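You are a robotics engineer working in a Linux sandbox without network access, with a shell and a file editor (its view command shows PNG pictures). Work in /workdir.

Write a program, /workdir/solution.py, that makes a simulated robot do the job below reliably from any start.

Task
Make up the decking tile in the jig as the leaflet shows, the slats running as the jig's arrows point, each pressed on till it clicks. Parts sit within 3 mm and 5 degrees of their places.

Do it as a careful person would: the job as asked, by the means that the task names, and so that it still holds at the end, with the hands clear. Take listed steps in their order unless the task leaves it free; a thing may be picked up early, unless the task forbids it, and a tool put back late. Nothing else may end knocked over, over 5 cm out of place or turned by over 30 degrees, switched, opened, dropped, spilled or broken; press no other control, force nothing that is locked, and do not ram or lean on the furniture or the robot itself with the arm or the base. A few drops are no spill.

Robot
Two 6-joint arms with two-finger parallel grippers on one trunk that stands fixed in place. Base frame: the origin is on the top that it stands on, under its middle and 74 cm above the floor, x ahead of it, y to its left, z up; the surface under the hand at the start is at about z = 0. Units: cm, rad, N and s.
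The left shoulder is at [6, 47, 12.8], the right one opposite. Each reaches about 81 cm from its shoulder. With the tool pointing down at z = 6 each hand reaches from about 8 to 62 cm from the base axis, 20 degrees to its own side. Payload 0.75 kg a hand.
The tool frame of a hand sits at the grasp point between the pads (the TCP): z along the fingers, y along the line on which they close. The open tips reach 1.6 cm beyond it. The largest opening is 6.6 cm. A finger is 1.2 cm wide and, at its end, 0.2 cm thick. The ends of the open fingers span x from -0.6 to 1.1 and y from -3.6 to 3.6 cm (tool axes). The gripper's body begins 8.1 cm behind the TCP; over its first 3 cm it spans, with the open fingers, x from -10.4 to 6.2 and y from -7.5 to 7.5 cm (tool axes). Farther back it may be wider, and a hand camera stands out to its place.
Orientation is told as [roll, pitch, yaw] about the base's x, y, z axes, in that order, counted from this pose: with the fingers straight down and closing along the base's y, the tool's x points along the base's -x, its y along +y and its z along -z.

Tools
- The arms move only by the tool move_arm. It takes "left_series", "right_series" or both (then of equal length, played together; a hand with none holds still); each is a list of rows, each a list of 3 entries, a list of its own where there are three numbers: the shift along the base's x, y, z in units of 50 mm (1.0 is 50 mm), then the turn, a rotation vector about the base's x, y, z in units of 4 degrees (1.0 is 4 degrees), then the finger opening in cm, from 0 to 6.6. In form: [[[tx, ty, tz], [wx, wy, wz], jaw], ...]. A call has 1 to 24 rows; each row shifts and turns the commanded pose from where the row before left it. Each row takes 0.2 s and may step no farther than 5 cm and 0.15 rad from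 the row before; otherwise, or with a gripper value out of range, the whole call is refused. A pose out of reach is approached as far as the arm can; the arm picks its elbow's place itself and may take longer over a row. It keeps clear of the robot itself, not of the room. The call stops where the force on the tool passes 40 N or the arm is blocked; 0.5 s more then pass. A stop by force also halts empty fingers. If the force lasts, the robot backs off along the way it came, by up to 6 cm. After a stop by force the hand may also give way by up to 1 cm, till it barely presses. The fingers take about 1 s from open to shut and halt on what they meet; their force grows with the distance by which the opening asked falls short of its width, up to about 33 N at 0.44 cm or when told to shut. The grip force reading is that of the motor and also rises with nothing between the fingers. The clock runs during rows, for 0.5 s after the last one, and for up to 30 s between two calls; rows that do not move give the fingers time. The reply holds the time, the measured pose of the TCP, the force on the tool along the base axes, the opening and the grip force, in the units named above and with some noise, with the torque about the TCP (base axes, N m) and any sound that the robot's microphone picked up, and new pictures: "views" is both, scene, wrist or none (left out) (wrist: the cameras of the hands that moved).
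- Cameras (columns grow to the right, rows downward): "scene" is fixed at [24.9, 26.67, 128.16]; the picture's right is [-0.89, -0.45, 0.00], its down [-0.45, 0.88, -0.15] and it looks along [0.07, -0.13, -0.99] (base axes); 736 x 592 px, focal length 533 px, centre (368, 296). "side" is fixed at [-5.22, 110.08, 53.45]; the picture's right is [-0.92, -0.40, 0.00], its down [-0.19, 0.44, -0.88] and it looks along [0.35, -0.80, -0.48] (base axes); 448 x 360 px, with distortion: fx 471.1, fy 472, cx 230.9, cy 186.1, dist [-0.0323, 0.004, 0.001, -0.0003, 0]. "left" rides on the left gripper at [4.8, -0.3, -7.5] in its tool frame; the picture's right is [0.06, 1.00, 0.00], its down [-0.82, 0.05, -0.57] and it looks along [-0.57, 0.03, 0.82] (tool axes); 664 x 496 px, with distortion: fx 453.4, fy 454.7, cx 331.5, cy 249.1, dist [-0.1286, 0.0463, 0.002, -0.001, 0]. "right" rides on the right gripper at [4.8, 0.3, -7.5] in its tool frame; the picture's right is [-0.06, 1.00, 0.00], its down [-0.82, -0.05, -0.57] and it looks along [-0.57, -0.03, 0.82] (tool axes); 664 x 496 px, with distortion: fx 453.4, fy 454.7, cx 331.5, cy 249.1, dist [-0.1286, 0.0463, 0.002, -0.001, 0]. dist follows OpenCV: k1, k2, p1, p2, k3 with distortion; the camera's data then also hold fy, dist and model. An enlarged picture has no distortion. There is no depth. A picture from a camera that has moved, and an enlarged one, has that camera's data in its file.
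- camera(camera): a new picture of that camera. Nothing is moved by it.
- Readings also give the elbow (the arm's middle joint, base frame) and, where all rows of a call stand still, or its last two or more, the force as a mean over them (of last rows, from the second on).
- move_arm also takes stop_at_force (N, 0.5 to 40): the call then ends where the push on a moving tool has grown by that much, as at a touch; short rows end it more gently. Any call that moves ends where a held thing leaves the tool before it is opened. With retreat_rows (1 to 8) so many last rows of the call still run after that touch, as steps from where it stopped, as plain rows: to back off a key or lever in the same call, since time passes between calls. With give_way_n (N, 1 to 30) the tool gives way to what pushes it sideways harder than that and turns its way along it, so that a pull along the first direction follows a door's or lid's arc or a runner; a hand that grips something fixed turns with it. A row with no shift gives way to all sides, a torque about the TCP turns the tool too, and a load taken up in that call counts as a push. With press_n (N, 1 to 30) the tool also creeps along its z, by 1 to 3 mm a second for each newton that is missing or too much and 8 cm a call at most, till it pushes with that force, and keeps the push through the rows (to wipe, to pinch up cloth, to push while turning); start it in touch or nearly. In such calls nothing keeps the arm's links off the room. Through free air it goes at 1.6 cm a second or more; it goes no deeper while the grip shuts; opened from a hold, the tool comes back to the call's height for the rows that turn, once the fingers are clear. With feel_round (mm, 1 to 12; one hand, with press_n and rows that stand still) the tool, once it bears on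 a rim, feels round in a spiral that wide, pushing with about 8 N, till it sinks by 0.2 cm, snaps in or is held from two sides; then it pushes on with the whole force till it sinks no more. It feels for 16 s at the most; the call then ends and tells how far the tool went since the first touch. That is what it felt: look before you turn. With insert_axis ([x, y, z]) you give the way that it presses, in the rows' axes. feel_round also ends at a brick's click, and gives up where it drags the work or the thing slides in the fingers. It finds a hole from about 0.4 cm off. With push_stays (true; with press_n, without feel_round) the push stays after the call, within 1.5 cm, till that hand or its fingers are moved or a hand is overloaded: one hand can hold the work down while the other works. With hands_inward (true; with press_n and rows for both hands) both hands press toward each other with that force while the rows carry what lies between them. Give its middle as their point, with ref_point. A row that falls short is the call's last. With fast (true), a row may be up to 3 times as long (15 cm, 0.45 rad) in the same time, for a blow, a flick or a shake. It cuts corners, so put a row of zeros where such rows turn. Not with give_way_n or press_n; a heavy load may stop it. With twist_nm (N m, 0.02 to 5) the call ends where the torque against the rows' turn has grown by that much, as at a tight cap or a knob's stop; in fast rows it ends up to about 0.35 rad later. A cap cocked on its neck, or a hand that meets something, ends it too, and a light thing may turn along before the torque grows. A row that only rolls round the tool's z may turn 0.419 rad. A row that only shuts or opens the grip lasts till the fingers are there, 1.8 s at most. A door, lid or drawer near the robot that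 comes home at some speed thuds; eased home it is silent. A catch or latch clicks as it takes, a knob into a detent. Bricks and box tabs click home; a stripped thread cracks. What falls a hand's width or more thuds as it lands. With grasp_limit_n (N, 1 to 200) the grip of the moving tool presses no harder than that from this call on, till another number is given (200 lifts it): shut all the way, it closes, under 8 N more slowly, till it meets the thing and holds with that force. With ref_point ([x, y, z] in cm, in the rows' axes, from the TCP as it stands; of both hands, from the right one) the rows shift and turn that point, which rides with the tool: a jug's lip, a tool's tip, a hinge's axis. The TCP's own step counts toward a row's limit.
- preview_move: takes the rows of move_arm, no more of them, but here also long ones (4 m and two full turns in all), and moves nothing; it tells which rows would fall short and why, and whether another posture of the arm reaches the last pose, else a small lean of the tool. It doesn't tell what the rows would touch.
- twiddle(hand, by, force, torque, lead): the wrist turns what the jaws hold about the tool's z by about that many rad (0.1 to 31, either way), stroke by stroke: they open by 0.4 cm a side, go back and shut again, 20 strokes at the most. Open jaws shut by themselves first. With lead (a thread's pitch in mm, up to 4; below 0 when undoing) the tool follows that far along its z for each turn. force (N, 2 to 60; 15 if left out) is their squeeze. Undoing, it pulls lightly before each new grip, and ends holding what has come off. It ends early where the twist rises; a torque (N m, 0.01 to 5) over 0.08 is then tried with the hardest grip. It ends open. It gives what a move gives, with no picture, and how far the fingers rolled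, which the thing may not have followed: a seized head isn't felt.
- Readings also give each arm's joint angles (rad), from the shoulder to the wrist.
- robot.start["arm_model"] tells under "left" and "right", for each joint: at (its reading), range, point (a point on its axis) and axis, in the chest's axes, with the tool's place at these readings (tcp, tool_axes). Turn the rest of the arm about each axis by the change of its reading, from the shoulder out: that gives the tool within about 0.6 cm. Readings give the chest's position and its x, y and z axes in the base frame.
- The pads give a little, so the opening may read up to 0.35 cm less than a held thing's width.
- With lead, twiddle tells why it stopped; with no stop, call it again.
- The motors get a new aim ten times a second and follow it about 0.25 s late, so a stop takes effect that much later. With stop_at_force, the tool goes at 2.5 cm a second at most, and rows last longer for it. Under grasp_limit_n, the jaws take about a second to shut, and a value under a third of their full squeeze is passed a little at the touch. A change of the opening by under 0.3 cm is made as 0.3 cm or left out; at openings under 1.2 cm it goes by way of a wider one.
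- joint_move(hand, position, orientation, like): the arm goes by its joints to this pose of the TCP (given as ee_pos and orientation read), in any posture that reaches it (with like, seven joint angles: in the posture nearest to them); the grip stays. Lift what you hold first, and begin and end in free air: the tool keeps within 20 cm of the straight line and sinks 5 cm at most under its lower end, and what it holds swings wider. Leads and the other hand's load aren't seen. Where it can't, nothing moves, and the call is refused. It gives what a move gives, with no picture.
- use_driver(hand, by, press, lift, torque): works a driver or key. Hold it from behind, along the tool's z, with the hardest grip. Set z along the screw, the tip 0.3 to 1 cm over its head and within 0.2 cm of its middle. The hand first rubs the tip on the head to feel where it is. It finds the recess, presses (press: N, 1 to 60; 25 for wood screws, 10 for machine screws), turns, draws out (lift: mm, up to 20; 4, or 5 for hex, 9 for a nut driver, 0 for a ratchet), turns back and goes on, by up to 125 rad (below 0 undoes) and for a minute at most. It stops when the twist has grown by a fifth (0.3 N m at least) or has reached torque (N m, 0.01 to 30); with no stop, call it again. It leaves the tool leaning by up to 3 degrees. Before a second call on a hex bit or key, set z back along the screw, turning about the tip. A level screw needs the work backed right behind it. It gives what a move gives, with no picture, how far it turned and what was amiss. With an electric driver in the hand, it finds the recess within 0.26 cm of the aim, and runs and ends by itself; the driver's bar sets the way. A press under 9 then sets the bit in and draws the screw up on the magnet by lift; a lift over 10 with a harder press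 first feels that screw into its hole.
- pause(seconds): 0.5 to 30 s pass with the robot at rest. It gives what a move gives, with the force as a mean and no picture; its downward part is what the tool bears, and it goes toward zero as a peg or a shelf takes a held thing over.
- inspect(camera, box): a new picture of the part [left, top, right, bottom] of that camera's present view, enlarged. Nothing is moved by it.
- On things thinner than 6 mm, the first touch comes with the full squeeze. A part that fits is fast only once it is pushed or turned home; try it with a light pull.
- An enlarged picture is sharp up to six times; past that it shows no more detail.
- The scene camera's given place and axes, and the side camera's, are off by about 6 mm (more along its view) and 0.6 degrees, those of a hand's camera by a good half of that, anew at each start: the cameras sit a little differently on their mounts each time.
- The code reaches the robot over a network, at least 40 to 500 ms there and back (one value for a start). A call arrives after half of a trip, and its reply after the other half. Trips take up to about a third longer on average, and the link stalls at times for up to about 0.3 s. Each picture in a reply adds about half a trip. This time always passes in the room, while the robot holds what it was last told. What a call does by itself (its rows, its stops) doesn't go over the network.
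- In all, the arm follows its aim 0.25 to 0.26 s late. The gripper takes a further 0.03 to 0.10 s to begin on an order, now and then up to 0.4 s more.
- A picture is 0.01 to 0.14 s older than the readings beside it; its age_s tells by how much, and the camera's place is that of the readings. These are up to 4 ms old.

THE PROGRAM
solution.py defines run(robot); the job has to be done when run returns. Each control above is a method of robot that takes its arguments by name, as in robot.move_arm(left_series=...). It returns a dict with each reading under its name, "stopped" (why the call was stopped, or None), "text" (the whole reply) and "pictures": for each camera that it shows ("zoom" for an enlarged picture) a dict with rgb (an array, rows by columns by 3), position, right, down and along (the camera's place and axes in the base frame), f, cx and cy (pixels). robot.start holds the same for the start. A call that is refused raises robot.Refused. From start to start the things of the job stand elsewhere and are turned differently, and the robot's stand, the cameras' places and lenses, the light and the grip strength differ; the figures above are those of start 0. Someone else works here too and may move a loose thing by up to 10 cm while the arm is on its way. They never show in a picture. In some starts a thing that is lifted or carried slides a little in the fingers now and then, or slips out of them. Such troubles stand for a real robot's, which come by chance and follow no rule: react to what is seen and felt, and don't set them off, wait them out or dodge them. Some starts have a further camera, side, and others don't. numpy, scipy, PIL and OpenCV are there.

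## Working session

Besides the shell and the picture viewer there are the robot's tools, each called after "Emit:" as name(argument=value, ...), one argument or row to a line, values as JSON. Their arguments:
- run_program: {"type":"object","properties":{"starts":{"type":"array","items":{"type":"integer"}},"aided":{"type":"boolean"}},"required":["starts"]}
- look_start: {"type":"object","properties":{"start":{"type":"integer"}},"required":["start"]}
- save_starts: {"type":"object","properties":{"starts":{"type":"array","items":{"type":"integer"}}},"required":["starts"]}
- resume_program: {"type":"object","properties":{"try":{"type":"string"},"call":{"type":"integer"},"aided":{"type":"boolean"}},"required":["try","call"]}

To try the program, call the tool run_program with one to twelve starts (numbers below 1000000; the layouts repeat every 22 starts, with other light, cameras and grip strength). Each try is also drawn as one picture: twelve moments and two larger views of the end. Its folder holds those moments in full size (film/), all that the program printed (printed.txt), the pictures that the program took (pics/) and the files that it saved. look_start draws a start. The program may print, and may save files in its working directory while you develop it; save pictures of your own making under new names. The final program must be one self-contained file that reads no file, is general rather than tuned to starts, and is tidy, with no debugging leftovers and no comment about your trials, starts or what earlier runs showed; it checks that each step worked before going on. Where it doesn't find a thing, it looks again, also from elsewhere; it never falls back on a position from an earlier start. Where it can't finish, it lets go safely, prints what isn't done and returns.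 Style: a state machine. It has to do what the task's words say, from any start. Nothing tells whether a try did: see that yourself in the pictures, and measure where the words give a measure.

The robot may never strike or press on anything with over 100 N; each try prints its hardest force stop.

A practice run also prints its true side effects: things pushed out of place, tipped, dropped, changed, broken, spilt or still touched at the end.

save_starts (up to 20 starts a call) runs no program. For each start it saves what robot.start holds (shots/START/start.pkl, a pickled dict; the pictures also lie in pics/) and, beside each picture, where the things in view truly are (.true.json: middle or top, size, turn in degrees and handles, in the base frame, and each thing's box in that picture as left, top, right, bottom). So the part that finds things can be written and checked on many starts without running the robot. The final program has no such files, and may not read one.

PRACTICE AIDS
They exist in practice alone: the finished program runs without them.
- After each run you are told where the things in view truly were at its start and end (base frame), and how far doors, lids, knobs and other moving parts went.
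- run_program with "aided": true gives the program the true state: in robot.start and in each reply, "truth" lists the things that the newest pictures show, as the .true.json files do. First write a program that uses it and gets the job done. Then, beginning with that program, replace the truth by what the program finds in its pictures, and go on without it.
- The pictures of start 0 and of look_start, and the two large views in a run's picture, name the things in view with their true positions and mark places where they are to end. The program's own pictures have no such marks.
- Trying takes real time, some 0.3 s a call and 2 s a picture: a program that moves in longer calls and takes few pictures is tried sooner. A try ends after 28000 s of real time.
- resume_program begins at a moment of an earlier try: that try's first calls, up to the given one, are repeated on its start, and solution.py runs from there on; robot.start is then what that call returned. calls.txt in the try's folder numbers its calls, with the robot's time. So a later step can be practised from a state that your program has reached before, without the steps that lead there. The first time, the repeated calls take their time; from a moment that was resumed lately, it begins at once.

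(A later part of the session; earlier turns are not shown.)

```bash
cd /workdir; cat src/50_arm.py src/60_planner.py | cut -c1-200 | head -c 29500
```

```text
# ---------------------------------------------------------------- the arms

STILL = np.zeros(3), np.zeros(3)  # a row that neither shifts nor turns
WAIST_RANGE = -1.335, 1.125  # how far the trunk lets an arm turn inward and outward


class Chain:
    """Kinematics of one arm: waist, shoulder, elbow, forearm roll, wrist pitch, wrist roll."""

    def __init__(self, model, chest):
        points = np.array(model['point'])
        upper = points[3] - points[1]
        self.shoulder = np.array(chest) + points[1]
        self.upper = np.linalg.norm(upper)
        self.fore = np.linalg.norm(points[5] - points[3])
        self.hand = np.linalg.norm(model['tcp'] - points[5])
        forward = np.cross(model['axis'][1], (0, 0, 1))
        self.crook = np.arctan2(upper @ forward, upper[2]) - model['at'][1]
        self.low, self.high = np.array(model['range'])[[0, 1, 3, 4, 5, 6]].T
        self.low[4] = 0.12  # a wrist that gets straight flips over
        self.low[0], self.high[0] = sorted(np.sign(self.shoulder[1]) * np.array(WAIST_RANGE))

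    def links(self, q):
        """The places of the elbow and the wrist, and the tool's axes."""
        waist = rot_z(q[0])
        elbow = self.shoulder + self.upper * (waist @ rot_y(q[1] + self.crook))[:, 2]
        forearm = waist @ rot_y(q[1] + q[2])
        return elbow, elbow + self.fore * forearm[:, 2], forearm @ rot_z(q[3]) @ rot_y(q[4]) @ rot_z(q[5])

    def forward(self, q):
        _, wrist, axes = self.links(q)
        return frame(axes, wrist + self.hand * axes[:, 2])

    def wrist(self, T):
        """The wrist's place from the shoulder, for one pose of the tool or many."""
        return T[..., :3, 3] - self.hand * T[..., :3, 2] - self.shoulder

    def joints(self, T):
        x, y, z = np.moveaxis(self.wrist(T), -1, 0)
        a, b = self.upper, self.fore
        d = np.clip(np.sqrt(x * x + y * y + z * z), 1, a + b - 1e-6)
        waist, dip = np.arctan2(y, x), np.arctan2(np.hypot(x, y), z)
        upper = dip - np.arccos((a * a + d * d - b * b) / (2 * a * d)) - self.crook
        fore = dip + np.arccos((b * b + d * d - a * a) / (2 * b * d))
        c, s, cf, sf = np.cos(waist), np.sin(waist), np.cos(fore), np.sin(fore)
        forearm = np.stack([c * cf, s * cf, -sf, -s, c, 0 * c, c * sf, s * sf, cf], -1)
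        M = forearm.reshape(*d.shape, 3, 3) @ T[..., :3, :3]
        return np.stack([waist, upper, fore - upper, np.arctan2(M[..., 1, 2], M[..., 0, 2]),
                         np.arccos(np.clip(M[..., 2, 2], -1, 1)), np.arctan2(M[..., 2, 1], -M[..., 2, 0])], -1)

    def margins(self, T):
        """What is left of the reach (cm), of the joints' ranges (rad) and between forearm and mast (cm)."""
        wrist, q = self.wrist(T), self.joints(T)
        flat = wrist[..., :2]
        along = np.clip(flat @ -self.shoulder[:2] / np.square(flat).sum(-1), 0, 1)
        return (self.upper + self.fore - np.linalg.norm(wrist, axis=-1),
                (np.minimum(q - self.low, self.high - q) * (4, 8, 1, 1, 1, 1)).min(-1),
                np.linalg.norm(self.shoulder[:2] + along[..., None] * flat, axis=-1) - 8)

    def load(self, q):
        """In proportion to the weight that shoulder, elbow and wrist bear, about 1 when stretched."""
        elbow, wrist, axes = self.links(q)
        out = np.array([np.cos(q[0]), np.sin(q[0]), 0])
        a, b, c = (elbow - self.shoulder) @ out, (wrist - elbow) @ out, 9 * axes[:, 2] @ out
        return np.array([0, (2.2 * a + 1.5 * b + 0.9 * c) / 100, (1.5 * b + 0.9 * c) / 50, 0, c / 10, 0])


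class Arm:
    """One arm with its camera. Its state is what the readings miss: joint offsets, the joints'
    bending under load, a passing error of the tool's pose, and the camera's seat."""

    OFFSET, BEND, SLACK, MOUNT = slice(0, 6), slice(6, 12), slice(12, 18), slice(18, 24)
    SLACK_COV = spread(0.06, 0.06, 0.003, 0.003)
    JERK = np.array([1.5, 2.0, 2.5, 1.5, 1.7, 1.5]) * 1e-3  # scatter of a joint that breaks loose

    def __init__(self, robot, side, belief):
        self.robot, self.side, self.belief = robot, side, belief
        self.chain = Chain(robot.start['arm_model'][side], robot.start['chest position'])
        self.read(robot.start)
        self.seat = inverse(self.chain.forward(self.q)) @ View(robot.start['pictures'][side]).given_pose
        self.state = np.zeros(24)
        doubt = np.r_[0.012, 0.012, 0.018, 0.04, 0.04, 0.04, 0, 0.008, 0.01, 0, 0.012, 0,
                      np.sqrt(np.diag(self.SLACK_COV)), [0.3] * 3, [0.006] * 3]
        self.index = belief.enrol(self, np.diag(doubt ** 2))
        self.restart()
        self.aim = self.aim_for(self.q)
        self.jaw = FULL_OPEN
        self.looked_from = self.q
        self.clicked = False  # set by the sound of a click
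        self.pops = []  # where the tool was when something was heard to come loose

    def correct(self, step):
        self.state = self.state + step

    def read(self, reply):
        roll, pitch, yaw = reply[self.side + '_orientation']
        pose = frame(rot_z(yaw) @ rot_y(pitch) @ rot_x(roll) @ DOWN, reply[self.side + '_ee_pos'])
        self.q = self.chain.joints(pose)
        self.opening = reply[self.side + '_grip_width']
        self.reply = reply

    def error(self, q):
        return self.state[self.OFFSET] + self.state[self.BEND] * self.chain.load(q)

    def tool(self, q=None):
        """The tool's true pose at these readings."""
        q = self.q if q is None else q
        return nudge(self.chain.forward(q + self.error(q)), self.state[self.SLACK])

    def camera(self):
        return self.tool() @ nudge(self.seat, self.state[self.MOUNT])

    def solids(self):
        """Boxes round the links."""
        elbow, wrist, _ = self.chain.links(self.q)
        ends = [self.chain.shoulder * (1, 1, 0), self.chain.shoulder, elbow, wrist, self.tool()[:3, 3]]
        solids = []
        for a, b, half in zip(ends, ends[1:], (9, 7, 6, 9)):
            axes = np.linalg.svd((b - a)[None])[2].T
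            length = np.linalg.norm(b - a) / 2 + 3
            solids.append(move_solids(frame(axes, (a + b) / 2), box(-length, length, -half, half, -half, half)))
        return np.array(solids)

    def joints(self, T):
        """The readings at which the tool is truly at T."""
        q = self.chain.joints(T @ inverse(nudge(np.eye(4), self.state[self.SLACK])))
        return q - self.error(q)

    def send(self, rows, **options):
        """Play rows of (shift, turn); those beyond one call's length go first, without the options."""
        series = [[list(shift / 5), list(np.degrees(turn) / 4), self.jaw] for shift, turn in rows]
        short = False
        while series and not short:
            count = (len(series) - 1) % 24 + 1
            batch, series = series[:count], series[count:]
            self.read(self.robot.move_arm(**{self.side + '_series': batch}, **({} if series else options)))
            sounds = ' '.join(line for line in self.reply['text'].splitlines() if line.startswith('heard'))
            self.clicked |= 'snap' in sounds
            self.pops += [self.tool()] * ('pop' in sounds)
            short = bool(self.reply['stopped']) or 'out of reach' in self.reply['text']
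        if short:
            self.restart()
        return not short

    def restart(self):
        """The robot has changed the commanded pose itself: count on from where the arm is."""
        self.lead, self.goal, self.aim = np.zeros(6), self.q, self.q

    def aim_for(self, q):
        """The command that brings the joints to q: it makes up for their sag and their friction."""
        load = self.chain.load(q)[1]
        sag = np.array([0, 2 + 20 * load, 8, 0, 2, 0])
        friction = np.array([2, 1.5 + 15 * load, 7, 3, 4, 2.5])
        return q + (friction * self.lead - sag) * 1e-3

    def follow(self, path, rest=0, touching=False, **options):
        """Go through these readings, one per row.

        A move that ends in free air also tells how far the joints trail their aim.
        """
        rows = []
        for q in path:
            self.lead = np.where(np.abs(q - self.goal) > 2e-4, np.sign(q - self.goal), self.lead)
            aim = self.aim_for(q)
            A, B = self.chain.forward(self.aim), self.chain.forward(aim)
            shift, turn = B[:3, 3] - A[:3, 3], rotation_vector(B[:3, :3] @ A[:3, :3].T)
            parts = int(max(np.linalg.norm(shift) / 4.9, np.linalg.norm(turn) / 0.148)) + 1
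            rows += [(shift / parts, turn / parts)] * parts
            self.aim, self.goal = aim, q
        done = self.send(rows + [STILL] * rest, **options)
        if done and not touching:
            self.aim, self.goal = self.aim_for(self.q), self.q
        if self.jaw and 'left the tool' in (self.reply['stopped'] or ''):  # as it should: it was let go
            reached = np.linalg.norm(np.array(path) - self.q, axis=1).argmin()
            return self.follow(path[reached:], rest, touching, **options)
        return done

    def rows_between(self, a, b, step):
        """Readings from a to b, straight in joint space, at most step apart."""
        poses = [self.chain.forward(a + (b - a) * t) for t in np.linspace(0, 1, 5)]
        moves = np.array([difference(A, B) for A, B in zip(poses, poses[1:])])
        count = 4 * max(np.linalg.norm(moves[:, :3], axis=1).max() / step,
                        np.linalg.norm(moves[:, 3:], axis=1).max() / 0.125)
        return [a + (b - a) * t for t in np.linspace(0, 1, int(count) + 2)[1:]]

    def travel(self, stations, step=3.5, **options):
        path, before = [], self.q
        for q in stations:
            path += self.rows_between(before, q, step)
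            before = q
        return self.follow(path, **options)

    def line(self, T, step=1.0, **options):
        """Take the tool straight to T."""
        start = self.tool()
        move = difference(start, T)
        count = int(max(np.linalg.norm(move[:3]) / step, np.linalg.norm(move[3:]) / 0.1)) + 1
        return self.follow([self.joints(nudge(start, move * k / count)) for k in range(1, count + 1)],
                           **options)

    def settle(self, T, part, tolerance, tries=6):
        """Bring a frame that rides on the tool (part) to T, within the six tolerances.

        Joints stick and then jump, so each correction uses only those that promise a gain.
        """
        for attempt in range(tries + 1):
            miss = difference(T, self.tool() @ part) / tolerance
            if np.abs(miss).max() < 1 or attempt == tries:
                break
            rates = np.array([difference(T, self.tool(self.q + 1e-4 * axis) @ part) / tolerance - miss
                              for axis in np.eye(6)]).T / 1e-4
            options = []
            for used in itertools.product((False, True), repeat=6):
                if any(used):
                    A = rates * used
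                    step = -np.linalg.solve(A.T @ A + 100 * np.eye(6), A.T @ miss)
                    cost = np.square(miss + A @ step).sum() + np.square(A * self.JERK).sum()
                    options.append((cost, step))
            if not self.follow([self.q + min(options, key=lambda option: option[0])[1]]):
                break
        return np.abs(miss).max()

    def grip(self, opening, **options):
        self.jaw = float(np.clip(opening, 0, FULL_OPEN))
        return self.send([STILL], **options)

    def push_down(self, force, rows, **options):
        """Go down till the tool bears with this force, then ease off."""
        self.send([STILL] * rows, press_n=force, insert_axis=[0, 0, -1], **options)
        self.restart()

    def view(self):
        """The picture that came with the last move, or else a new one."""
        if self.side not in self.reply['pictures']:
            self.grip(self.jaw, views='wrist')
        view = View(self.reply['pictures'].pop(self.side))
        view.masks = move_solids(inverse(self.camera()) @ self.tool(), finger_solids(self.opening))
        keep = np.exp(-np.linalg.norm((self.q - self.looked_from) * (2, 2, 2, 1, 1, 0.5)) - 0.02)
        self.state[self.SLACK] *= keep
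        self.belief.fade(self.index[self.SLACK], keep)
        self.belief.loosen(self.index[self.SLACK], (1 - keep ** 2) * self.SLACK_COV)
        self.looked_from = self.q
        return view


# ---------------------------------------------------------------- planning

class Terrain:
    """Height maps of what stands on the table: exact, with a tight margin, and with a wide one.

    Tall things get the wide margin in both.
    """

    CELL, CORNER, SIZE = 0.25, np.array([-30.0, -95.0]), np.array([500, 760])

    def __init__(self, shoulders, low, tall, margin):
        low, high = self.draw(low), self.draw(tall)
        posts = [((0, 0), 3, 4.8), ((0, 0), 99, 2.6)]  # the mast, then the arms' bases
        for shoulder in shoulders:
            posts += [(shoulder[:2], 1.5, 10), (shoulder[:2], 18, 9.3)]
        for centre, height, radius in posts:
            cv2.circle(high, self.cell(np.array(centre))[::-1].tolist(), int(radius / self.CELL), height, -1)
        self.exact = np.maximum(low, high)
        self.tight = np.maximum(self.widen(low, self.CELL), self.widen(high, margin))
        self.wide = self.widen(self.exact, margin)

    def cell(self, points):
        return np.clip(((points[..., :2] - self.CORNER) / self.CELL + 0.5).astype(int), 0, self.SIZE - 1)

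    def widen(self, heights, margin):
        size = 2 * round(margin / self.CELL) + 1
        return cv2.dilate(heights, cv2.getStructuringElement(cv2.MORPH_ELLIPSE, (size, size)))

    def draw(self, bodies):
        heights = np.zeros(self.SIZE, 'f4')
        for body in bodies:
            outline, solids = apply(body.pose, body.shape.points), body.solids().astype('f4')
            (i0, j0), (i1, j1) = self.cell(outline.min(0) - 2), self.cell(outline.max(0) + 2)
            xy = (np.mgrid[i0:i1, j0:j1].transpose(1, 2, 0) * self.CELL + self.CORNER).astype('f4')
            for planes in solids:
                slope = np.where(np.abs(planes[:, 2]) < 1e-6, 1e-6, planes[:, 2])
                z = (planes[:, 3] - xy @ planes[:, :2].T) / slope
                top, bottom = z[..., slope > 0].min(-1), z[..., slope < 0].max(-1)
                heights[i0:i1, j0:j1] = np.maximum(heights[i0:i1, j0:j1], np.where(top > bottom, top, 0))
        return heights

    def height(self, layer, points):
        cells = self.cell(points)
        return layer[cells[..., 0], cells[..., 1]]

    def gap(self, layer, poses, hull):
        """For each pose, the least height of the hull's points over the layer."""
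        points = apply_each(poses, hull)
        return (points[..., 2] - self.height(layer, points)).min(-1)

    def free_spots(self, underside, symmetry):
        """Poses on the table at which a part has room."""
        yaws = np.arange(0, 2 * np.pi / symmetry - 0.01, np.pi / 8)
        spots = levels(*np.meshgrid(np.arange(5, 65, 2.5), np.arange(-45, 46, 2.5), yaws, indexing='ij'))
        return spots[self.gap(self.wide, spots, underside) > -0.1]

    def strain(self, arm, tools, lift, opening=None, spare=0.7):
        """The cost of each pose of the tool, with room to lift it; infinite where it can't be had.

        The fingers are minded if their opening is given.
        """
        reach, play, mast = np.minimum(arm.chain.margins(tools), arm.chain.margins(raised(tools, lift)))
        cost = penalty(reach - spare, 4.5) + 0.5 * penalty(play - 0.1, 0.25) + 0.5 * penalty(mast, 3)
        free = np.isfinite(cost)
        poses = tools[free]
        crowding = (0.5 * penalty(self.gap(self.tight, poses, BODY_HULL) - 0.3, 1.5)
                    + 0.3 * (self.gap(self.wide, poses, BODY_HULL) < 0))
        if opening is not None:
            crowding += np.where(self.gap(self.tight, poses, finger_hull(opening - 0.6)) < -0.05, np.inf, 0)
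            crowding += 0.6 * (self.gap(self.tight, poses, finger_hull(opening + 0.3)) < -0.05)
        cost[free] += crowding
        return cost

    def route(self, arm, target, hull):
        """Readings that take the tool to the target, if need be by way of an upright pose; or None."""
        chain, start = arm.chain, arm.tool()
        waist = chain.joints(np.array([start, target]))[:, 0].mean().clip(-0.9, 0.9)
        upright = hand_pose((*(chain.shoulder + 30 * rot_z(waist)[:, 0])[:2], 16), waist)
        for stops in ((start, target), (start, upright, target)):
            legs = [self.leg(chain, A, B, hull) for A, B in zip(stops, stops[1:])]
            if all(legs):
                return [arm.joints(T) for leg in legs for T in leg]
        return None

    def leg(self, chain, origin, target, hull):
        """Poses of the tool from the origin to the target, low over what is in the way; or None."""

        def describe(T):
            x, y, _ = chain.wrist(T)
            waist, yaw = np.arctan2(y, x), heading(T @ frame(DOWN))
            tilt = rotation_vector(rot_z(-yaw) @ T[:3, :3] @ DOWN)
            return np.r_[waist, np.hypot(x, y), apply(T, TIP)[2], wrap(yaw - waist), tilt]

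        def compose(waist, radius, height, yaw, *tilt):
            R = rot_z(waist + yaw) @ rotation(tilt) @ DOWN
            x, y, _ = chain.shoulder + radius * rot_z(waist)[:, 0] + chain.hand * R[:, 2]
            return frame(R, (x, y, height - R[2] @ TIP))

        start, end = describe(origin), describe(target)
        change = np.abs(end - start)
        length = np.hypot(change[0] * max(start[1], end[1]), change[1]) + 12 * change[3:].sum()
        t = np.linspace(0, 1, int(length / 3) + 3)
        distance = np.abs(t - t[:, None]) * max(length, 3)
        ceiling = np.maximum(self.wide, MAT_THICK + PIN_HEIGHT)  # a part may have been moved anywhere
        best, least = None, np.inf
        for (early, late), tuck, arch in itertools.product(((0, 1), (0, 0.5), (0.5, 1)), (0, 4, 10, 20), (0, 8)):
            turn = np.clip((t - early) / (late - early), 0, 1)
            way = start + (end - start) * np.c_[t, t, t, turn, turn, turn, turn]
            way[:, 1:3] += np.sin(np.pi * t)[:, None] * (-tuck, arch)
            poses = np.array([compose(*station) for station in way])
            need = np.maximum(1.2 - self.gap(ceiling, poses, hull), 0)
            need[[0, -1]] = np.maximum(-self.gap(self.tight, poses[[0, -1]], hull), 0).clip(0, 2)
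            lift = (need - 0.7 * distance).max(1)
            poses[:, 2, 3] += lift
            reach, play, mast = np.array(chain.margins(poses))[:, 1:-1].min(1)
            cost = (0.02 * tuck + 0.1 * arch + 0.05 * (late - early < 1) + 0.1 * lift.max()
                    + penalty(reach - 0.4, 1.5) + penalty(play - 0.04, 0.2) + penalty(mast, 2))
            if cost < least:
                best, least = [*poses, target], cost
        return best

    def viewpoints(self, arm, point, distances):
        """The poses of the tool from which its camera looks at the point, the easiest first."""
        tools = []
        for yaw, pitch, distance in itertools.product(np.arange(16) * np.pi / 8, (-0.35, 0, 0.3), distances):
            camera = hand_pose((0, 0, 0), yaw, pitch) @ arm.seat
            tools.append(shifted(camera, point - distance * camera[:3, 2] - camera[:3, 3]) @ inverse(arm.seat))
        tools = np.array(tools)
        cost = self.strain(arm, tools, 2) + penalty(self.gap(self.wide, tools, finger_hull(FULL_OPEN)) - 4, 2)
        order = np.argsort(cost)
        return list(tools[order[cost[order] < 1]])


class Planner:
    """How parts of one kind get to their places, if need be by way of free spots on the table."""

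    LIFT = 2.6

    def __init__(self, terrain, arms, kind, places):
        self.terrain, self.arms, self.kind = terrain, arms, kind
        self.spots = terrain.free_spots(kind.underside, kind.shape.symmetry)
        if kind is kind.upright:
            self.goals = np.array([place.pose for place in places])
            self.surcharges = np.array([place.surcharge for place in places])
        else:  # its goal is to be tipped over, where it has ample room to land and is easy to fetch again
            landings = terrain.free_spots(kind.upright.underside * (1.4, 1.8, 1), 1)[::5]
            self.goals = landings @ kind.tipping
            self.surcharges = np.repeat(Planner(terrain, arms, kind.upright, places).hardship(landings)[:, None], 2, 1)
        at_spots = np.array([self.on_table(arm, self.spots, kind.grips).min(1) + kind.awkward for arm in arms])
        at_goals = np.array([self.at_goals(arm, kind.grips).min(1) + 3 * kind.awkward for arm in arms])
        self.holding = at_goals.min(1)  # for each arm and grip, the cost of getting a held part home
        for _ in range(2):
            self.from_spots = 1 + (at_spots + self.holding[:, None]).min((0, 2))
            self.holding = np.minimum(self.holding, (1.5 * at_spots + self.from_spots[:, None]).min(1, initial=np.inf))

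    def tools(self, poses, grips):
        """The tool's poses, by pose of the part, turn of its symmetry, and grip."""
        return poses[:, None, None] @ self.kind.turns[:, None] @ grips

    def on_table(self, arm, poses, grips, fingers=True):
        return self.terrain.strain(arm, self.tools(poses, grips), self.LIFT, self.kind.opening if fingers else None)

    def at_goals(self, arm, grips):
        cost = self.terrain.strain(arm, self.tools(self.goals, grips), self.kind.hover)
        return 2 * cost + self.surcharges[:, self.arms.index(arm), None, None]

    def fetching(self, poses, fingers=True):
        """The cost of getting a part home from each pose, by pose, arm, turn and grip."""
        cost = np.stack([self.on_table(arm, poses, self.kind.grips, fingers) for arm in self.arms], 1)
        return cost + self.kind.awkward + self.holding[:, None]

    def pick(self, pose, surcharge, fingers):
        """The best way to take up a part at this pose: (cost, arm, turn, number of the grip)."""
        cost = self.fetching(pose[None], fingers)[0] + surcharge[:, None]
        side, turn, grip = np.unravel_index(cost.argmin(), cost.shape)
        return cost.min(), self.arms[side], self.kind.turns[turn], grip

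    def deliver(self, arm, grip, origin, awkward):
        """Where a part that is held so goes next, the best first: (number of the goal or None, pose)."""
        at_goals = self.at_goals(arm, grip[None])[..., 0] + 3 * awkward
        on_table = 1.5 * (self.on_table(arm, self.spots, grip[None])[..., 0] + awkward)
        poses = np.concatenate([self.goals, self.spots])[:, None] @ self.kind.turns
        cost = np.concatenate([at_goals, on_table + np.minimum(self.from_spots, 50)[:, None]])
        cost += 0.002 * np.linalg.norm(poses[..., :2, 3] - origin[:2, 3], axis=-1) - 0.03 * poses[..., :2, 0] @ origin[:2, 0]
        best = np.unravel_index(np.argsort(cost, None)[:12], cost.shape)
        return [(i if i < len(self.goals) else None, poses[i, j]) for i, j in zip(*best) if np.isfinite(cost[i, j])]

    def hardship(self, poses):
        """For each pose of a part, the cost of fetching it, or else more the farther it is out of reach."""
        reach, play, mast = np.stack([arm.chain.margins(self.tools(poses, self.kind.grips)) for arm in self.arms], 2)
        lack = np.maximum(2 - reach, 0) + 6 * np.maximum(0.2 - play, 0) + np.maximum(-mast, 0)
        distance = np.min([np.linalg.norm(poses[:, :3, 3] - arm.chain.shoulder, axis=1) for arm in self.arms], 0)
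        return np.minimum(self.fetching(poses).min((1, 2, 3)), 12) + lack.min((1, 2, 3)) + 2 * np.maximum(distance - 64, 0)


class Pusher:
    """Plans a stroke of the shut fingers that slides a part toward where it can be gripped.

    The planner's terrain leaves the part out. A stroke is a row: x, y and yaw of the fingertips
    in the part's frame as it begins, their shift along x and y, and the number of their tilt.
    """

    FINGERS = finger_hull(0, np.arange(0, 3.7, 0.2))[1::2]
    SPARE = 0.35  # of the arm's reach
    DOUBTS = (0.45, 0, 0), (0.35, 0.3, 0.1), (0.5, -0.3, -0.1)  # friction, error of reach and of height

    def __init__(self, planner, terrain, pose):
        self.planner, self.terrain, self.pose = planner, terrain, pose
        self.half, self.top = planner.kind.underside.max(0)[:2], planner.kind.shape.probes[0, 0, 2]
        pitches = np.radians((30, 0, -25, -38, -46, -52, -56, -58))
        shares = np.interp(-pitches, (0.6, 0.9), (0.3, 0.7))  # fingers that lie flat touch only near the top
        self.tilts = np.array([hand_over((0, 0, share * self.top), 0, pitch) for pitch, share in zip(pitches, shares)])
        self.awkward = pitches ** 2 + shares

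    def gains(self, poses):
        """How much easier the part is to fetch from these poses, less for running into other things."""
        terrain, poses = self.planner.terrain, np.concatenate([[self.pose], poses])
        points = apply_each(poses, self.planner.kind.underside)
        overlap = (terrain.height(terrain.exact, points) > points[..., 2] + 0.2).sum(1)
        hardship = self.planner.hardship(poses) + 3 * np.maximum(overlap, overlap[0])
        return hardship[0] - hardship[1:]

    def ends(self, strokes, share):
        """The tool's poses in the part's frame, after this share of each stroke."""
        x, y, yaw, dx, dy, tilt = strokes.T
        return levels(x + share * dx, y + share * dy, yaw) @ self.tilts[tilt.astype(int)]

    def sunk(self, points, heights):
        """How deep the fingers' points are behind each pair of the part's sides."""
        return np.where(heights[..., None] < self.top, self.half - np.abs(points), -9)

    def outcome(self, strokes, friction, reach, height, steps=30):
        """Where the part comes to lie. It rubs on the table near its corners."""
        fingers = apply_each(self.ends(strokes, 0), self.FINGERS + (0, 0, reach))
        under = self.sunk(fingers[..., :2], fingers[..., 2]).min(2) > 0
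        heights = fingers[..., 2] + np.where(under, self.top + 0.01 - fingers[..., 2], height).max(1, keepdims=True)
        moved, rows = np.tile(np.eye(4), (len(strokes), 1, 1)), np.arange(len(strokes))
        gyration, step = 0.85 * self.half @ self.half, strokes[:, 3:5] / steps
        for count in range(1, steps + 1):
            points = (fingers[..., :2] + (count * step - moved[:, :2, 3])[:, None]) @ moved[:, :2, :2]
            sunk = self.sunk(points, heights)
            deepest = sunk.min(2).argmax(1)
            point, sunk = points[rows, deepest], sunk[rows, deepest]
            normal = -np.sign(point) * np.eye(2)[sunk.argmin(1)]
            tangent, lever = normal[:, ::-1] * (-1, 1), point[:, ::-1] * (-1, 1) / np.sqrt(gyration)
            a, b = (lever * normal).sum(1), (lever * tangent).sum(1)
            depth, slip = np.maximum(sunk.min(1), 0), ((step[:, None] @ moved[:, :2, :2])[:, 0] * tangent).sum(1)
            sticking = np.arctan2((1 + a * a) * slip - a * b * depth, (1 + b * b) * depth - a * b * slip)
            drag = np.tan(np.clip(sticking, -np.arctan(friction), np.arctan(friction)))
            push = depth / (1 + a * a + a * b * drag)
            moved = moved @ levels(*(push[:, None] * (normal + drag[:, None] * tangent)).T,
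                                   push * (a + drag * b) / np.sqrt(gyration))
        return self.pose @ moved

    def costs(self, arm, strokes, doubts):
        """Those of the strokes that can be made and do some good, and their costs.

        The fingers come down beside the part; at a pinch their sloping backs may bear on its edge.
        """
        terrain = self.planner.terrain
        fingers = apply_each(self.ends(strokes, 0), self.FINGERS)
        room, ample = (-self.sunk(fingers[..., :2], fingers[..., 2] / share).min(2).max(1) for share in (0.75, 1.15))
        cost = penalty(room - 0.3, 0.6) + 0.7 * (ample < 0.3) + self.awkward[strokes[:, 5].astype(int)]
        for share, obstacles, lift, opening in ((0, terrain, 1.6, 1.2), (1, terrain, 1.6, 1.2), (0.5, terrain, 0, 1.2),
                                                (0, self.terrain, 0, None)):
            strokes, cost = strokes[np.isfinite(cost)], cost[np.isfinite(cost)]
            cost += obstacles.strain(arm, self.pose @ self.ends(strokes, share), lift, opening, self.SPARE) / 4
        for doubt in doubts:
            strokes, cost = strokes[np.isfinite(cost)], cost[np.isfinite(cost)]
            gain = self.gains(self.outcome(strokes, *doubt))
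            cost -= np.where((gain > 0.2) | (doubt != doubts[0]), 2 * gain / len(doubts), -np.inf)
        return strokes[np.isfinite(cost)], cost[np.isfinite(cost)]

    def draw(self, arm, rng, count=16000):
        """Strokes at random from all round the part, as far as the arm reaches."""
        outward = np.arctan2(*-apply(inverse(self.pose), arm.chain.shoulder)[1::-1])
        for inside, outside, _ in self.planner.kind.shape.probes[..., :2]:
            inward = np.arctan2(*(inside - outside)[::-1]) + rng.uniform(-1.2, 1.2, count)
            strokes = np.c_[outside + (outside - inside) * rng.random((count, 1)) + rng.uniform(-0.8, 0.8, (count, 2)),
                            outward + 0.35 * rng.standard_cauchy(count),
                            rng.uniform(2, 9, (count, 1)) * np.c_[np.cos(inward), np.sin(inward)],
                            rng.integers(len(self.tilts), size=count)]
            reach, play, mast = arm.chain.margins(self.pose @ self.ends(strokes, 0))
            yield strokes[(reach > self.SPARE) & (play > 0.1) & (mast > 0)][:120]

    def stroke(self, rng):
```

```bash
cd /workdir; cat src/20_shapes.py
```

```text
# ---------------------------------------------------------------- the parts and the hand

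SLAT = np.array([12.0, 3.6, 1.8])
SLAT_PITCH = 4.1
MAT_HALF, MAT_THICK, MAT_CENTRE = 6.2, 1.4, 6.28
PIN_SPAN, PIN_HEIGHT, SLAT_SEAT = 4.25, 0.8, 1.5
BAR_WIDTH = 1.4
JOINER_HALF, JOINER_THICK, JOINER_HEIGHT = 2.5, 0.4, 1.8
JIG_HALF, JIG_FLOOR, RIM_HEIGHT, POCKET_DEPTH = 13.8, 1.4, 1.0, 0.5
ARROW_CENTRE = 7.23
TIP = np.array([0.34, 0.0, 1.6])  # between the fingertips, in the tool frame
TIP_HALF = 0.5
FULL_OPEN = 6.6
CORNERS = list(itertools.product((-1, 1), repeat=2))


class Shape:
    """A thing's model: points along its edges, solids for the room that it takes, and probes.

    A probe is a point just inside the outline and two just outside it, at the top and the foot.
    tint weighs log red, green and blue so that the inside exceeds the outside by 1 or more.
    symmetry is how often the thing looks the same in a full turn.
    The first so many edges (outline) run anticlockwise round a face of one colour.
    """

    def __init__(self, step, tint=(0, 0, 0), symmetry=1, outline=0):
        self.step, self.tint, self.symmetry, self.outline = step, np.array(tint, 'f4'), symmetry, outline
        self.probes = np.zeros((0, 3, 3))
        self.points, self.directions = np.zeros((0, 3)), np.zeros((0, 3))
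        self.edge, self.length = np.zeros(0, int), np.zeros(0)
        self.solids = np.zeros((0, 6, 4))

    def add(self, points, directions, length):
        count = len(points)
        self.edge = np.r_[self.edge, np.full(count, self.edge.max(initial=-1) + 1)]
        self.points = np.vstack([self.points, points])
        self.directions = np.vstack([self.directions, directions])
        self.length = np.r_[self.length, np.full(count, length / count)]

    def line(self, a, b, trim=0.15):
        a, b = np.array(a, float), np.array(b, float)
        direction = (b - a) / np.linalg.norm(b - a)
        length = np.linalg.norm(b - a) - 2 * trim
        count = max(1, round(length / self.step))
        along = trim + (np.arange(count) + 0.5) / count * length
        self.add(a + along[:, None] * direction, np.tile(direction, (count, 1)), length)

    def loop(self, corners):
        for a, b in zip(corners, corners[1:] + corners[:1]):
            self.line(a, b)

    def rectangle(self, x0, x1, y0, y1, z):
        self.loop([(x0, y0, z), (x1, y0, z), (x1, y1, z), (x0, y1, z)])

    def circle(self, x, y, z, radius, count=10):
        a = (np.arange(count) + 0.5) * 2 * np.pi / count
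        ring = np.c_[np.cos(a), np.sin(a), np.zeros(count)]
        self.add(radius * ring + (x, y, z), ring @ rot_z(np.pi / 2).T, 2 * np.pi * radius)

    def probe(self, x0, x1, y0, y1, top, counts, inset, foot=0.0):
        """Probes round a rectangle; with a negative inset it is a hole."""
        corners = np.array([(x0, y0), (x1, y0), (x1, y1), (x0, y1)], float)
        for a, b, count in zip(corners, np.roll(corners, -1, 0), counts * 2):
            out = inset * np.array([b[1] - a[1], a[0] - b[0]]) / np.linalg.norm(b - a)
            for t in (np.arange(count) + 1) / (count + 1):
                p = a + t * (b - a)
                self.probes = np.r_[self.probes, [[(*p - out, top), (*p + out, top), (*p + out, foot)]]]

    def solid(self, planes, T=np.eye(4)):
        self.solids = np.concatenate([self.solids, move_solids(T, planes[None])])

    def yaws(self):
        return np.arange(0, 2 * np.pi / self.symmetry - 0.01, np.pi / 36)

    def face(self):
        """Points all over the upper face."""
        steps = np.arange(-10, 11) * 0.58
        grid = np.array([(x, y, self.probes[0, 0, 2] - 0.05) for x in steps for y in steps])
        return grid[clearance(grid, self.solids) < 0]

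    def joined(self, other, T):
        """A copy with another shape fixed to it at T."""
        both = Shape(self.step)
        both.points = np.vstack([self.points, apply(T, other.points)])
        both.directions = np.vstack([self.directions, other.directions @ T[:3, :3].T])
        both.edge = np.r_[self.edge, other.edge + self.edge.max(initial=-1) + 1]
        both.length = np.r_[self.length, other.length]
        both.solids = np.concatenate([self.solids, move_solids(T, other.solids)])
        return both


def slat_shape(tint, size=SLAT):
    """Origin in the middle of the underside, x along the slat. Its edges are rounded."""
    shape = Shape(0.3, tint, 2, 4)
    x, y, z = size / (2, 2, 1) - 0.035
    shape.probe(-x, x, -y, y, z, (6, 4), 0.6)
    shape.rectangle(-x, x, -y, y, z)
    shape.rectangle(-x, x, -y, y, 0.035)
    for i, j in CORNERS:
        shape.line((i * x, j * y, 0), (i * x, j * y, z))
    shape.solid(box(-x, x, -y, y, 0.035, z))
    return shape


def mat_shape():
    """Origin in the middle of the underside, x the way its slats run, y along its bar."""
    shape = Shape(0.35, (-6, -1, 3), 2)
    a, bar, rail, end = MAT_HALF, BAR_WIDTH / 2 - 0.01, 3.61, 5.21
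    shape.probe(-a, a, -a, a, MAT_THICK, (4, 4), 0.5)
    shape.probe(bar, rail, -end, end, MAT_THICK, (1, 4), -0.55)
    shape.probe(-rail, -bar, -end, end, MAT_THICK, (1, 4), -0.55)
    for z in (0, MAT_THICK):
        shape.rectangle(-a, a, -a, a, z)
        shape.rectangle(bar, rail, -end, end, z)
        shape.rectangle(-rail, -bar, -end, end, z)
    for i, j in CORNERS:
        shape.circle(5.3 * i, 5.3 * j, MAT_THICK, 0.46)
    for limits in ((rail, a, -a, a), (-a, -rail, -a, a), (-a, a, end, a), (-a, a, -a, -end),
                   (-bar, bar, -a, a)):
        shape.solid(box(*limits, 0, MAT_THICK))
    for x, y in itertools.product((-PIN_SPAN, PIN_SPAN), (-SLAT_PITCH, 0, SLAT_PITCH)):
        shape.solid(box(x - 0.4, x + 0.4, y - 0.4, y + 0.4, MAT_THICK, MAT_THICK + PIN_HEIGHT))
    return shape


def joiner_shape():
    shape = Shape(0.2, (1.5, 0, -1.5), 4)
    a = JOINER_HALF - 0.02
    shape.probe(-a, a, -a, a, JOINER_THICK, (4, 4), 0.5)
    shape.rectangle(-a, a, -a, a, JOINER_THICK - 0.02)
    shape.rectangle(-a, a, -a, a, 0)
    shape.solid(box(-a, a, -a, a, 0, JOINER_THICK - 0.02))
    for i, j in CORNERS:
        x, y = 0.95 * i, 0.95 * j
        shape.circle(x, y, JOINER_HEIGHT, 0.2, 6)
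        shape.solid(box(x - 0.35, x + 0.35, y - 0.35, y + 0.35, 0, JOINER_HEIGHT - 0.2))
    return shape


def jig_shape(arrows=None):
    """Origin in the middle of the floor. arrows: for each quarter, the heading of its arrow."""
    shape = Shape(0.45, (6, 2, -8), 4)
    wall, top, rim, pocket, mouth = 12.6, 13.0, JIG_HALF - 0.02, 2.58, 2.77
    shape.probe(-wall, wall, -wall, wall, 0, (8, 8), 0.7, RIM_HEIGHT)
    shape.rectangle(-wall, wall, -wall, wall, 0)
    shape.rectangle(-pocket, pocket, -pocket, pocket, -0.26)
    for k in range(4):
        side = level(0, 0, 0, k * np.pi / 2)
        for x, z in ((wall, 0.56), (top, 0.98), (rim, 0.98)):
            shape.line(*apply(side, [(x, -12, z), (x, 12, z)]))
        for planes in (box(wall, rim, -rim, rim, -JIG_FLOOR, 0.56),
                       box(top, rim, -rim, rim, 0, 0.98),
                       box(pocket, top, -top, top, -JIG_FLOOR, -0.26),
                       box(mouth, top, -top, top, -JIG_FLOOR, 0)):
            shape.solid(planes, side)
    shape.solid(box(-16, 16, -1.1, 1.1, -JIG_FLOOR, 0.4 - JIG_FLOOR))  # the tabs that hold it to the table
    shape.step = 0.25
    for (i, j), yaw in (arrows or {}).items():
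        for end in (0, np.pi):
            arrow = level(i * ARROW_CENTRE, j * ARROW_CENTRE, 0, yaw + end)
            shape.loop(list(apply(arrow, [(2.99, 0, 0), (1.81, 0.79, 0), (1.81, -0.79, 0)])))
    return shape


def leaflet_shape():
    """Origin in the middle of its foot; it leans back along x, with a prop behind."""
    shape = Shape(1.0, (2, 2, 2))
    width, height = 21.0, 29.7
    sheet = frame(rot_y(-np.radians(60)))
    shape.loop(list(apply(sheet, [(0, -width, 0), (height, -width, 0), (height, width, 0), (0, width, 0)])))
    shape.probe(0, height, -width, width, 0, (7, 5), 0.7)
    shape.probes = apply(sheet, shape.probes)
    back = box(0, height / 2 + 1, -width, width, 0, height)
    back[1] = *sheet[:3, 2], -0.01
    shape.solid(back)
    return shape


def finger_shape(opening):
    """The outline of the fingers as the hand's camera sees it, in the tool frame."""
    shape = Shape(0.15)
    for side in (-1, 1):
        front = TIP + (TIP_HALF, side * opening / 2, 0)
        back = TIP + (-TIP_HALF, side * opening / 2, 0)
        outer = front + (0, side * 0.15, 0)
        shape.line(front, back, 0.1)
        shape.line(outer, outer + 2.5 * np.array([0.23, side * 0.375, -1]))
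        shape.line(back, back + 3.5 * np.array([-0.281, side * 0.063, -1]))
    return shape


def finger_solids(opening, margin=0.12):
    """Solids round the fingers and their knuckles, in the tool frame."""
    solids = []
    for side in (-1, 1):
        inner = opening / 2
        solids.append([[0, 0, 1, TIP[2] + margin], [0, 0, -1, 7],
                       [1, 0, 0.23, TIP[0] + TIP_HALF + 0.23 * TIP[2] + margin],
                       [-1, 0, 0.29, TIP_HALF - TIP[0] + 0.29 * TIP[2] + margin],
                       [0, -side, -0.06, margin - inner - 0.06 * TIP[2]],
                       [0, side, 0.38, inner + 0.17 + 0.38 * TIP[2] + margin]])
        solids.append(box(-2, 2.3, *sorted((side * (inner + 0.4), side * 9)), -7, -3.2))
    return np.array(solids, float)


def finger_hull(opening, levels=(0, 1, 2.2, 4)):
    """Points on the outside of the fingers, so far behind their tips, in the tool frame."""
    return np.array([TIP + (x, side * (opening / 2 + y), -back)
                     for back in levels for side in (-1, 1)
                     for x in (-TIP_HALF - 0.28 * back, TIP_HALF + 0.23 * back)
                     for y in (0, 0.17 + 0.375 * back)])


def body_hull():
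    """Points on the outside of the gripper's body and its camera, in the tool frame."""
    xs, ys = np.linspace(-10.4, 6.2, 6), np.linspace(-7.5, 7.5, 5)
    face = [(x, y, -8.1) for x in xs for y in ys if x in xs[[0, -1]] or y in ys[[0, -1]]]
    back = [(x, y, -12) for x in xs[[0, -1]] for y in ys[::2]]
    camera = [(x, y, z) for x, z in ((3.1, -8.1), (6.5, -6.3), (7.8, -8.2)) for y in (-2.1, 0, 2.1)]
    knuckles = [(x, y, -4.5) for x in (-2, 2.3) for y in (-5.5, 5.5)]
    return np.array(face + back + camera + knuckles)


def hand_pose(tip, yaw=0.0, pitch=0.0):
    """The tool with its fingertips at tip. At yaw 0 it closes along y and its camera looks along x;
    a negative pitch lays it back so that the fingers point that way too."""
    return frame(rot_z(yaw) @ rot_y(pitch) @ DOWN, tip) @ frame(origin=-TIP)


def hand_over(point, yaw, pitch):
    """The same, with the lowest edge of the fingertips at the height of the point."""
    return raised(hand_pose(point, yaw, pitch), TIP_HALF * abs(np.sin(pitch)))


class Kind:
    """One kind of part: its model and how it is gripped and let go.

    width is what the fingers grip, opening how far they open before and after.
    Heights are over its place: hover clears its neighbours, and ready what it is set down on.
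    leeway is how far along x, y and z it may seem to be off and still lie in its place.
    """

    def __init__(self, name, shape, count, width, opening, squeeze, tip_height, yaw,
                 pitches, offsets, hover, ready, leeway):
        self.name, self.shape, self.count = name, shape, count
        self.width, self.opening, self.squeeze, self.tip_height = width, opening, squeeze, tip_height
        self.hover, self.ready, self.leeway = hover, ready, leeway
        self.upright, self.on_back, self.on_side = self, None, None
        self.turns = np.array([level(0, 0, 0, 2 * np.pi * k / shape.symmetry) for k in range(shape.symmetry)])
        self.underside = shape.points[shape.points[:, 2] < 0.1][::6]
        grips = [(np.radians(pitch), side * offset) for pitch in pitches for offset in offsets
                 for side in (-1, 1) if side * pitch >= 0 and (offset or side * (pitch or 1) > 0)]
        self.grips = np.array([level(0, 0, 0, yaw) @ hand_over((offset, 0, tip_height), 0, pitch)
                               for pitch, offset in grips])
        self.awkward = np.array([0.3 * (pitch / 0.55) ** 2 + 0.05 * offset ** 2 for pitch, offset in grips])


class Upset(Kind):
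    """A slat that lies the wrong way up. It is set on one edge at a free spot, so that it tips back.

    tipping is its pose as it is let go, from the one in which it is to land.
    """

    def __init__(self, upright, size, tipping, **handling):
        super().__init__(upright.name, slat_shape(upright.shape.tint, size), 0, size[1], size[1] + 1.7,
                         200, yaw=0, hover=1.5, ready=0, leeway=0, **handling)
        self.upright, self.tipping = upright, tipping


def slat_kind(name, tint, count, tip_height, ready):
    kind = Kind(name, slat_shape(tint), count, width=SLAT[1], opening=5.0, squeeze=200, tip_height=tip_height,
                yaw=0, pitches=(20, 10, 0, -10, -20, -30, -38, -44), offsets=(0, 1.5, 3, 4.5),
                hover=2.7, ready=ready, leeway=(0.45, 0.4, 0.58))
    x, y, z = SLAT / (2, 2, 1)
    on_end = frame(rot_y(-np.radians(72)), (-x, 0, 0)) @ frame(rot_x(np.pi), (x, 0, z))
    on_edge = frame(rot_x(np.radians(52)), (0, -y, 0)) @ frame(rot_x(-np.pi / 2), (0, 0, z / 2))
    kind.on_back = Upset(kind, SLAT, on_end, tip_height=0.3, pitches=(0, -20, -30, -38, -44), offsets=(0, 3, 4))
    kind.on_side = Upset(kind, SLAT[[0, 2, 1]], on_edge, tip_height=2.5, pitches=(15, 0, -15, -30, -40), offsets=(0, 3))
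    return kind


BODY_HULL = body_hull()
JOINER = Kind('joiner', joiner_shape(), 1, width=2 * JOINER_HALF, opening=6.4, squeeze=15,
              tip_height=0.08, yaw=0, pitches=(10, 0, -10, -20, -30), offsets=(0, 1),
              hover=3.0, ready=0.85, leeway=(0.3, 0.3, 0.4))
MAT = Kind('mat', mat_shape(), 4, width=BAR_WIDTH, opening=3.8, squeeze=200,
           tip_height=0.3, yaw=np.pi / 2, pitches=(20, 10, 0, -10, -20, -30, -38), offsets=(0, 1.5, 3),
           hover=3.2, ready=1.7, leeway=(0.45, 0.45, 0.55))
PALE = slat_kind('pale slat', (-5, 9, -1), 4, tip_height=0.35, ready=0.8)
DARK = slat_kind('dark slat', (6, -5, -1.5), 8, tip_height=0.75, ready=1.15)  # let go just above its neighbours
KINDS = JOINER, MAT, PALE, DARK  # in the leaflet's order
```

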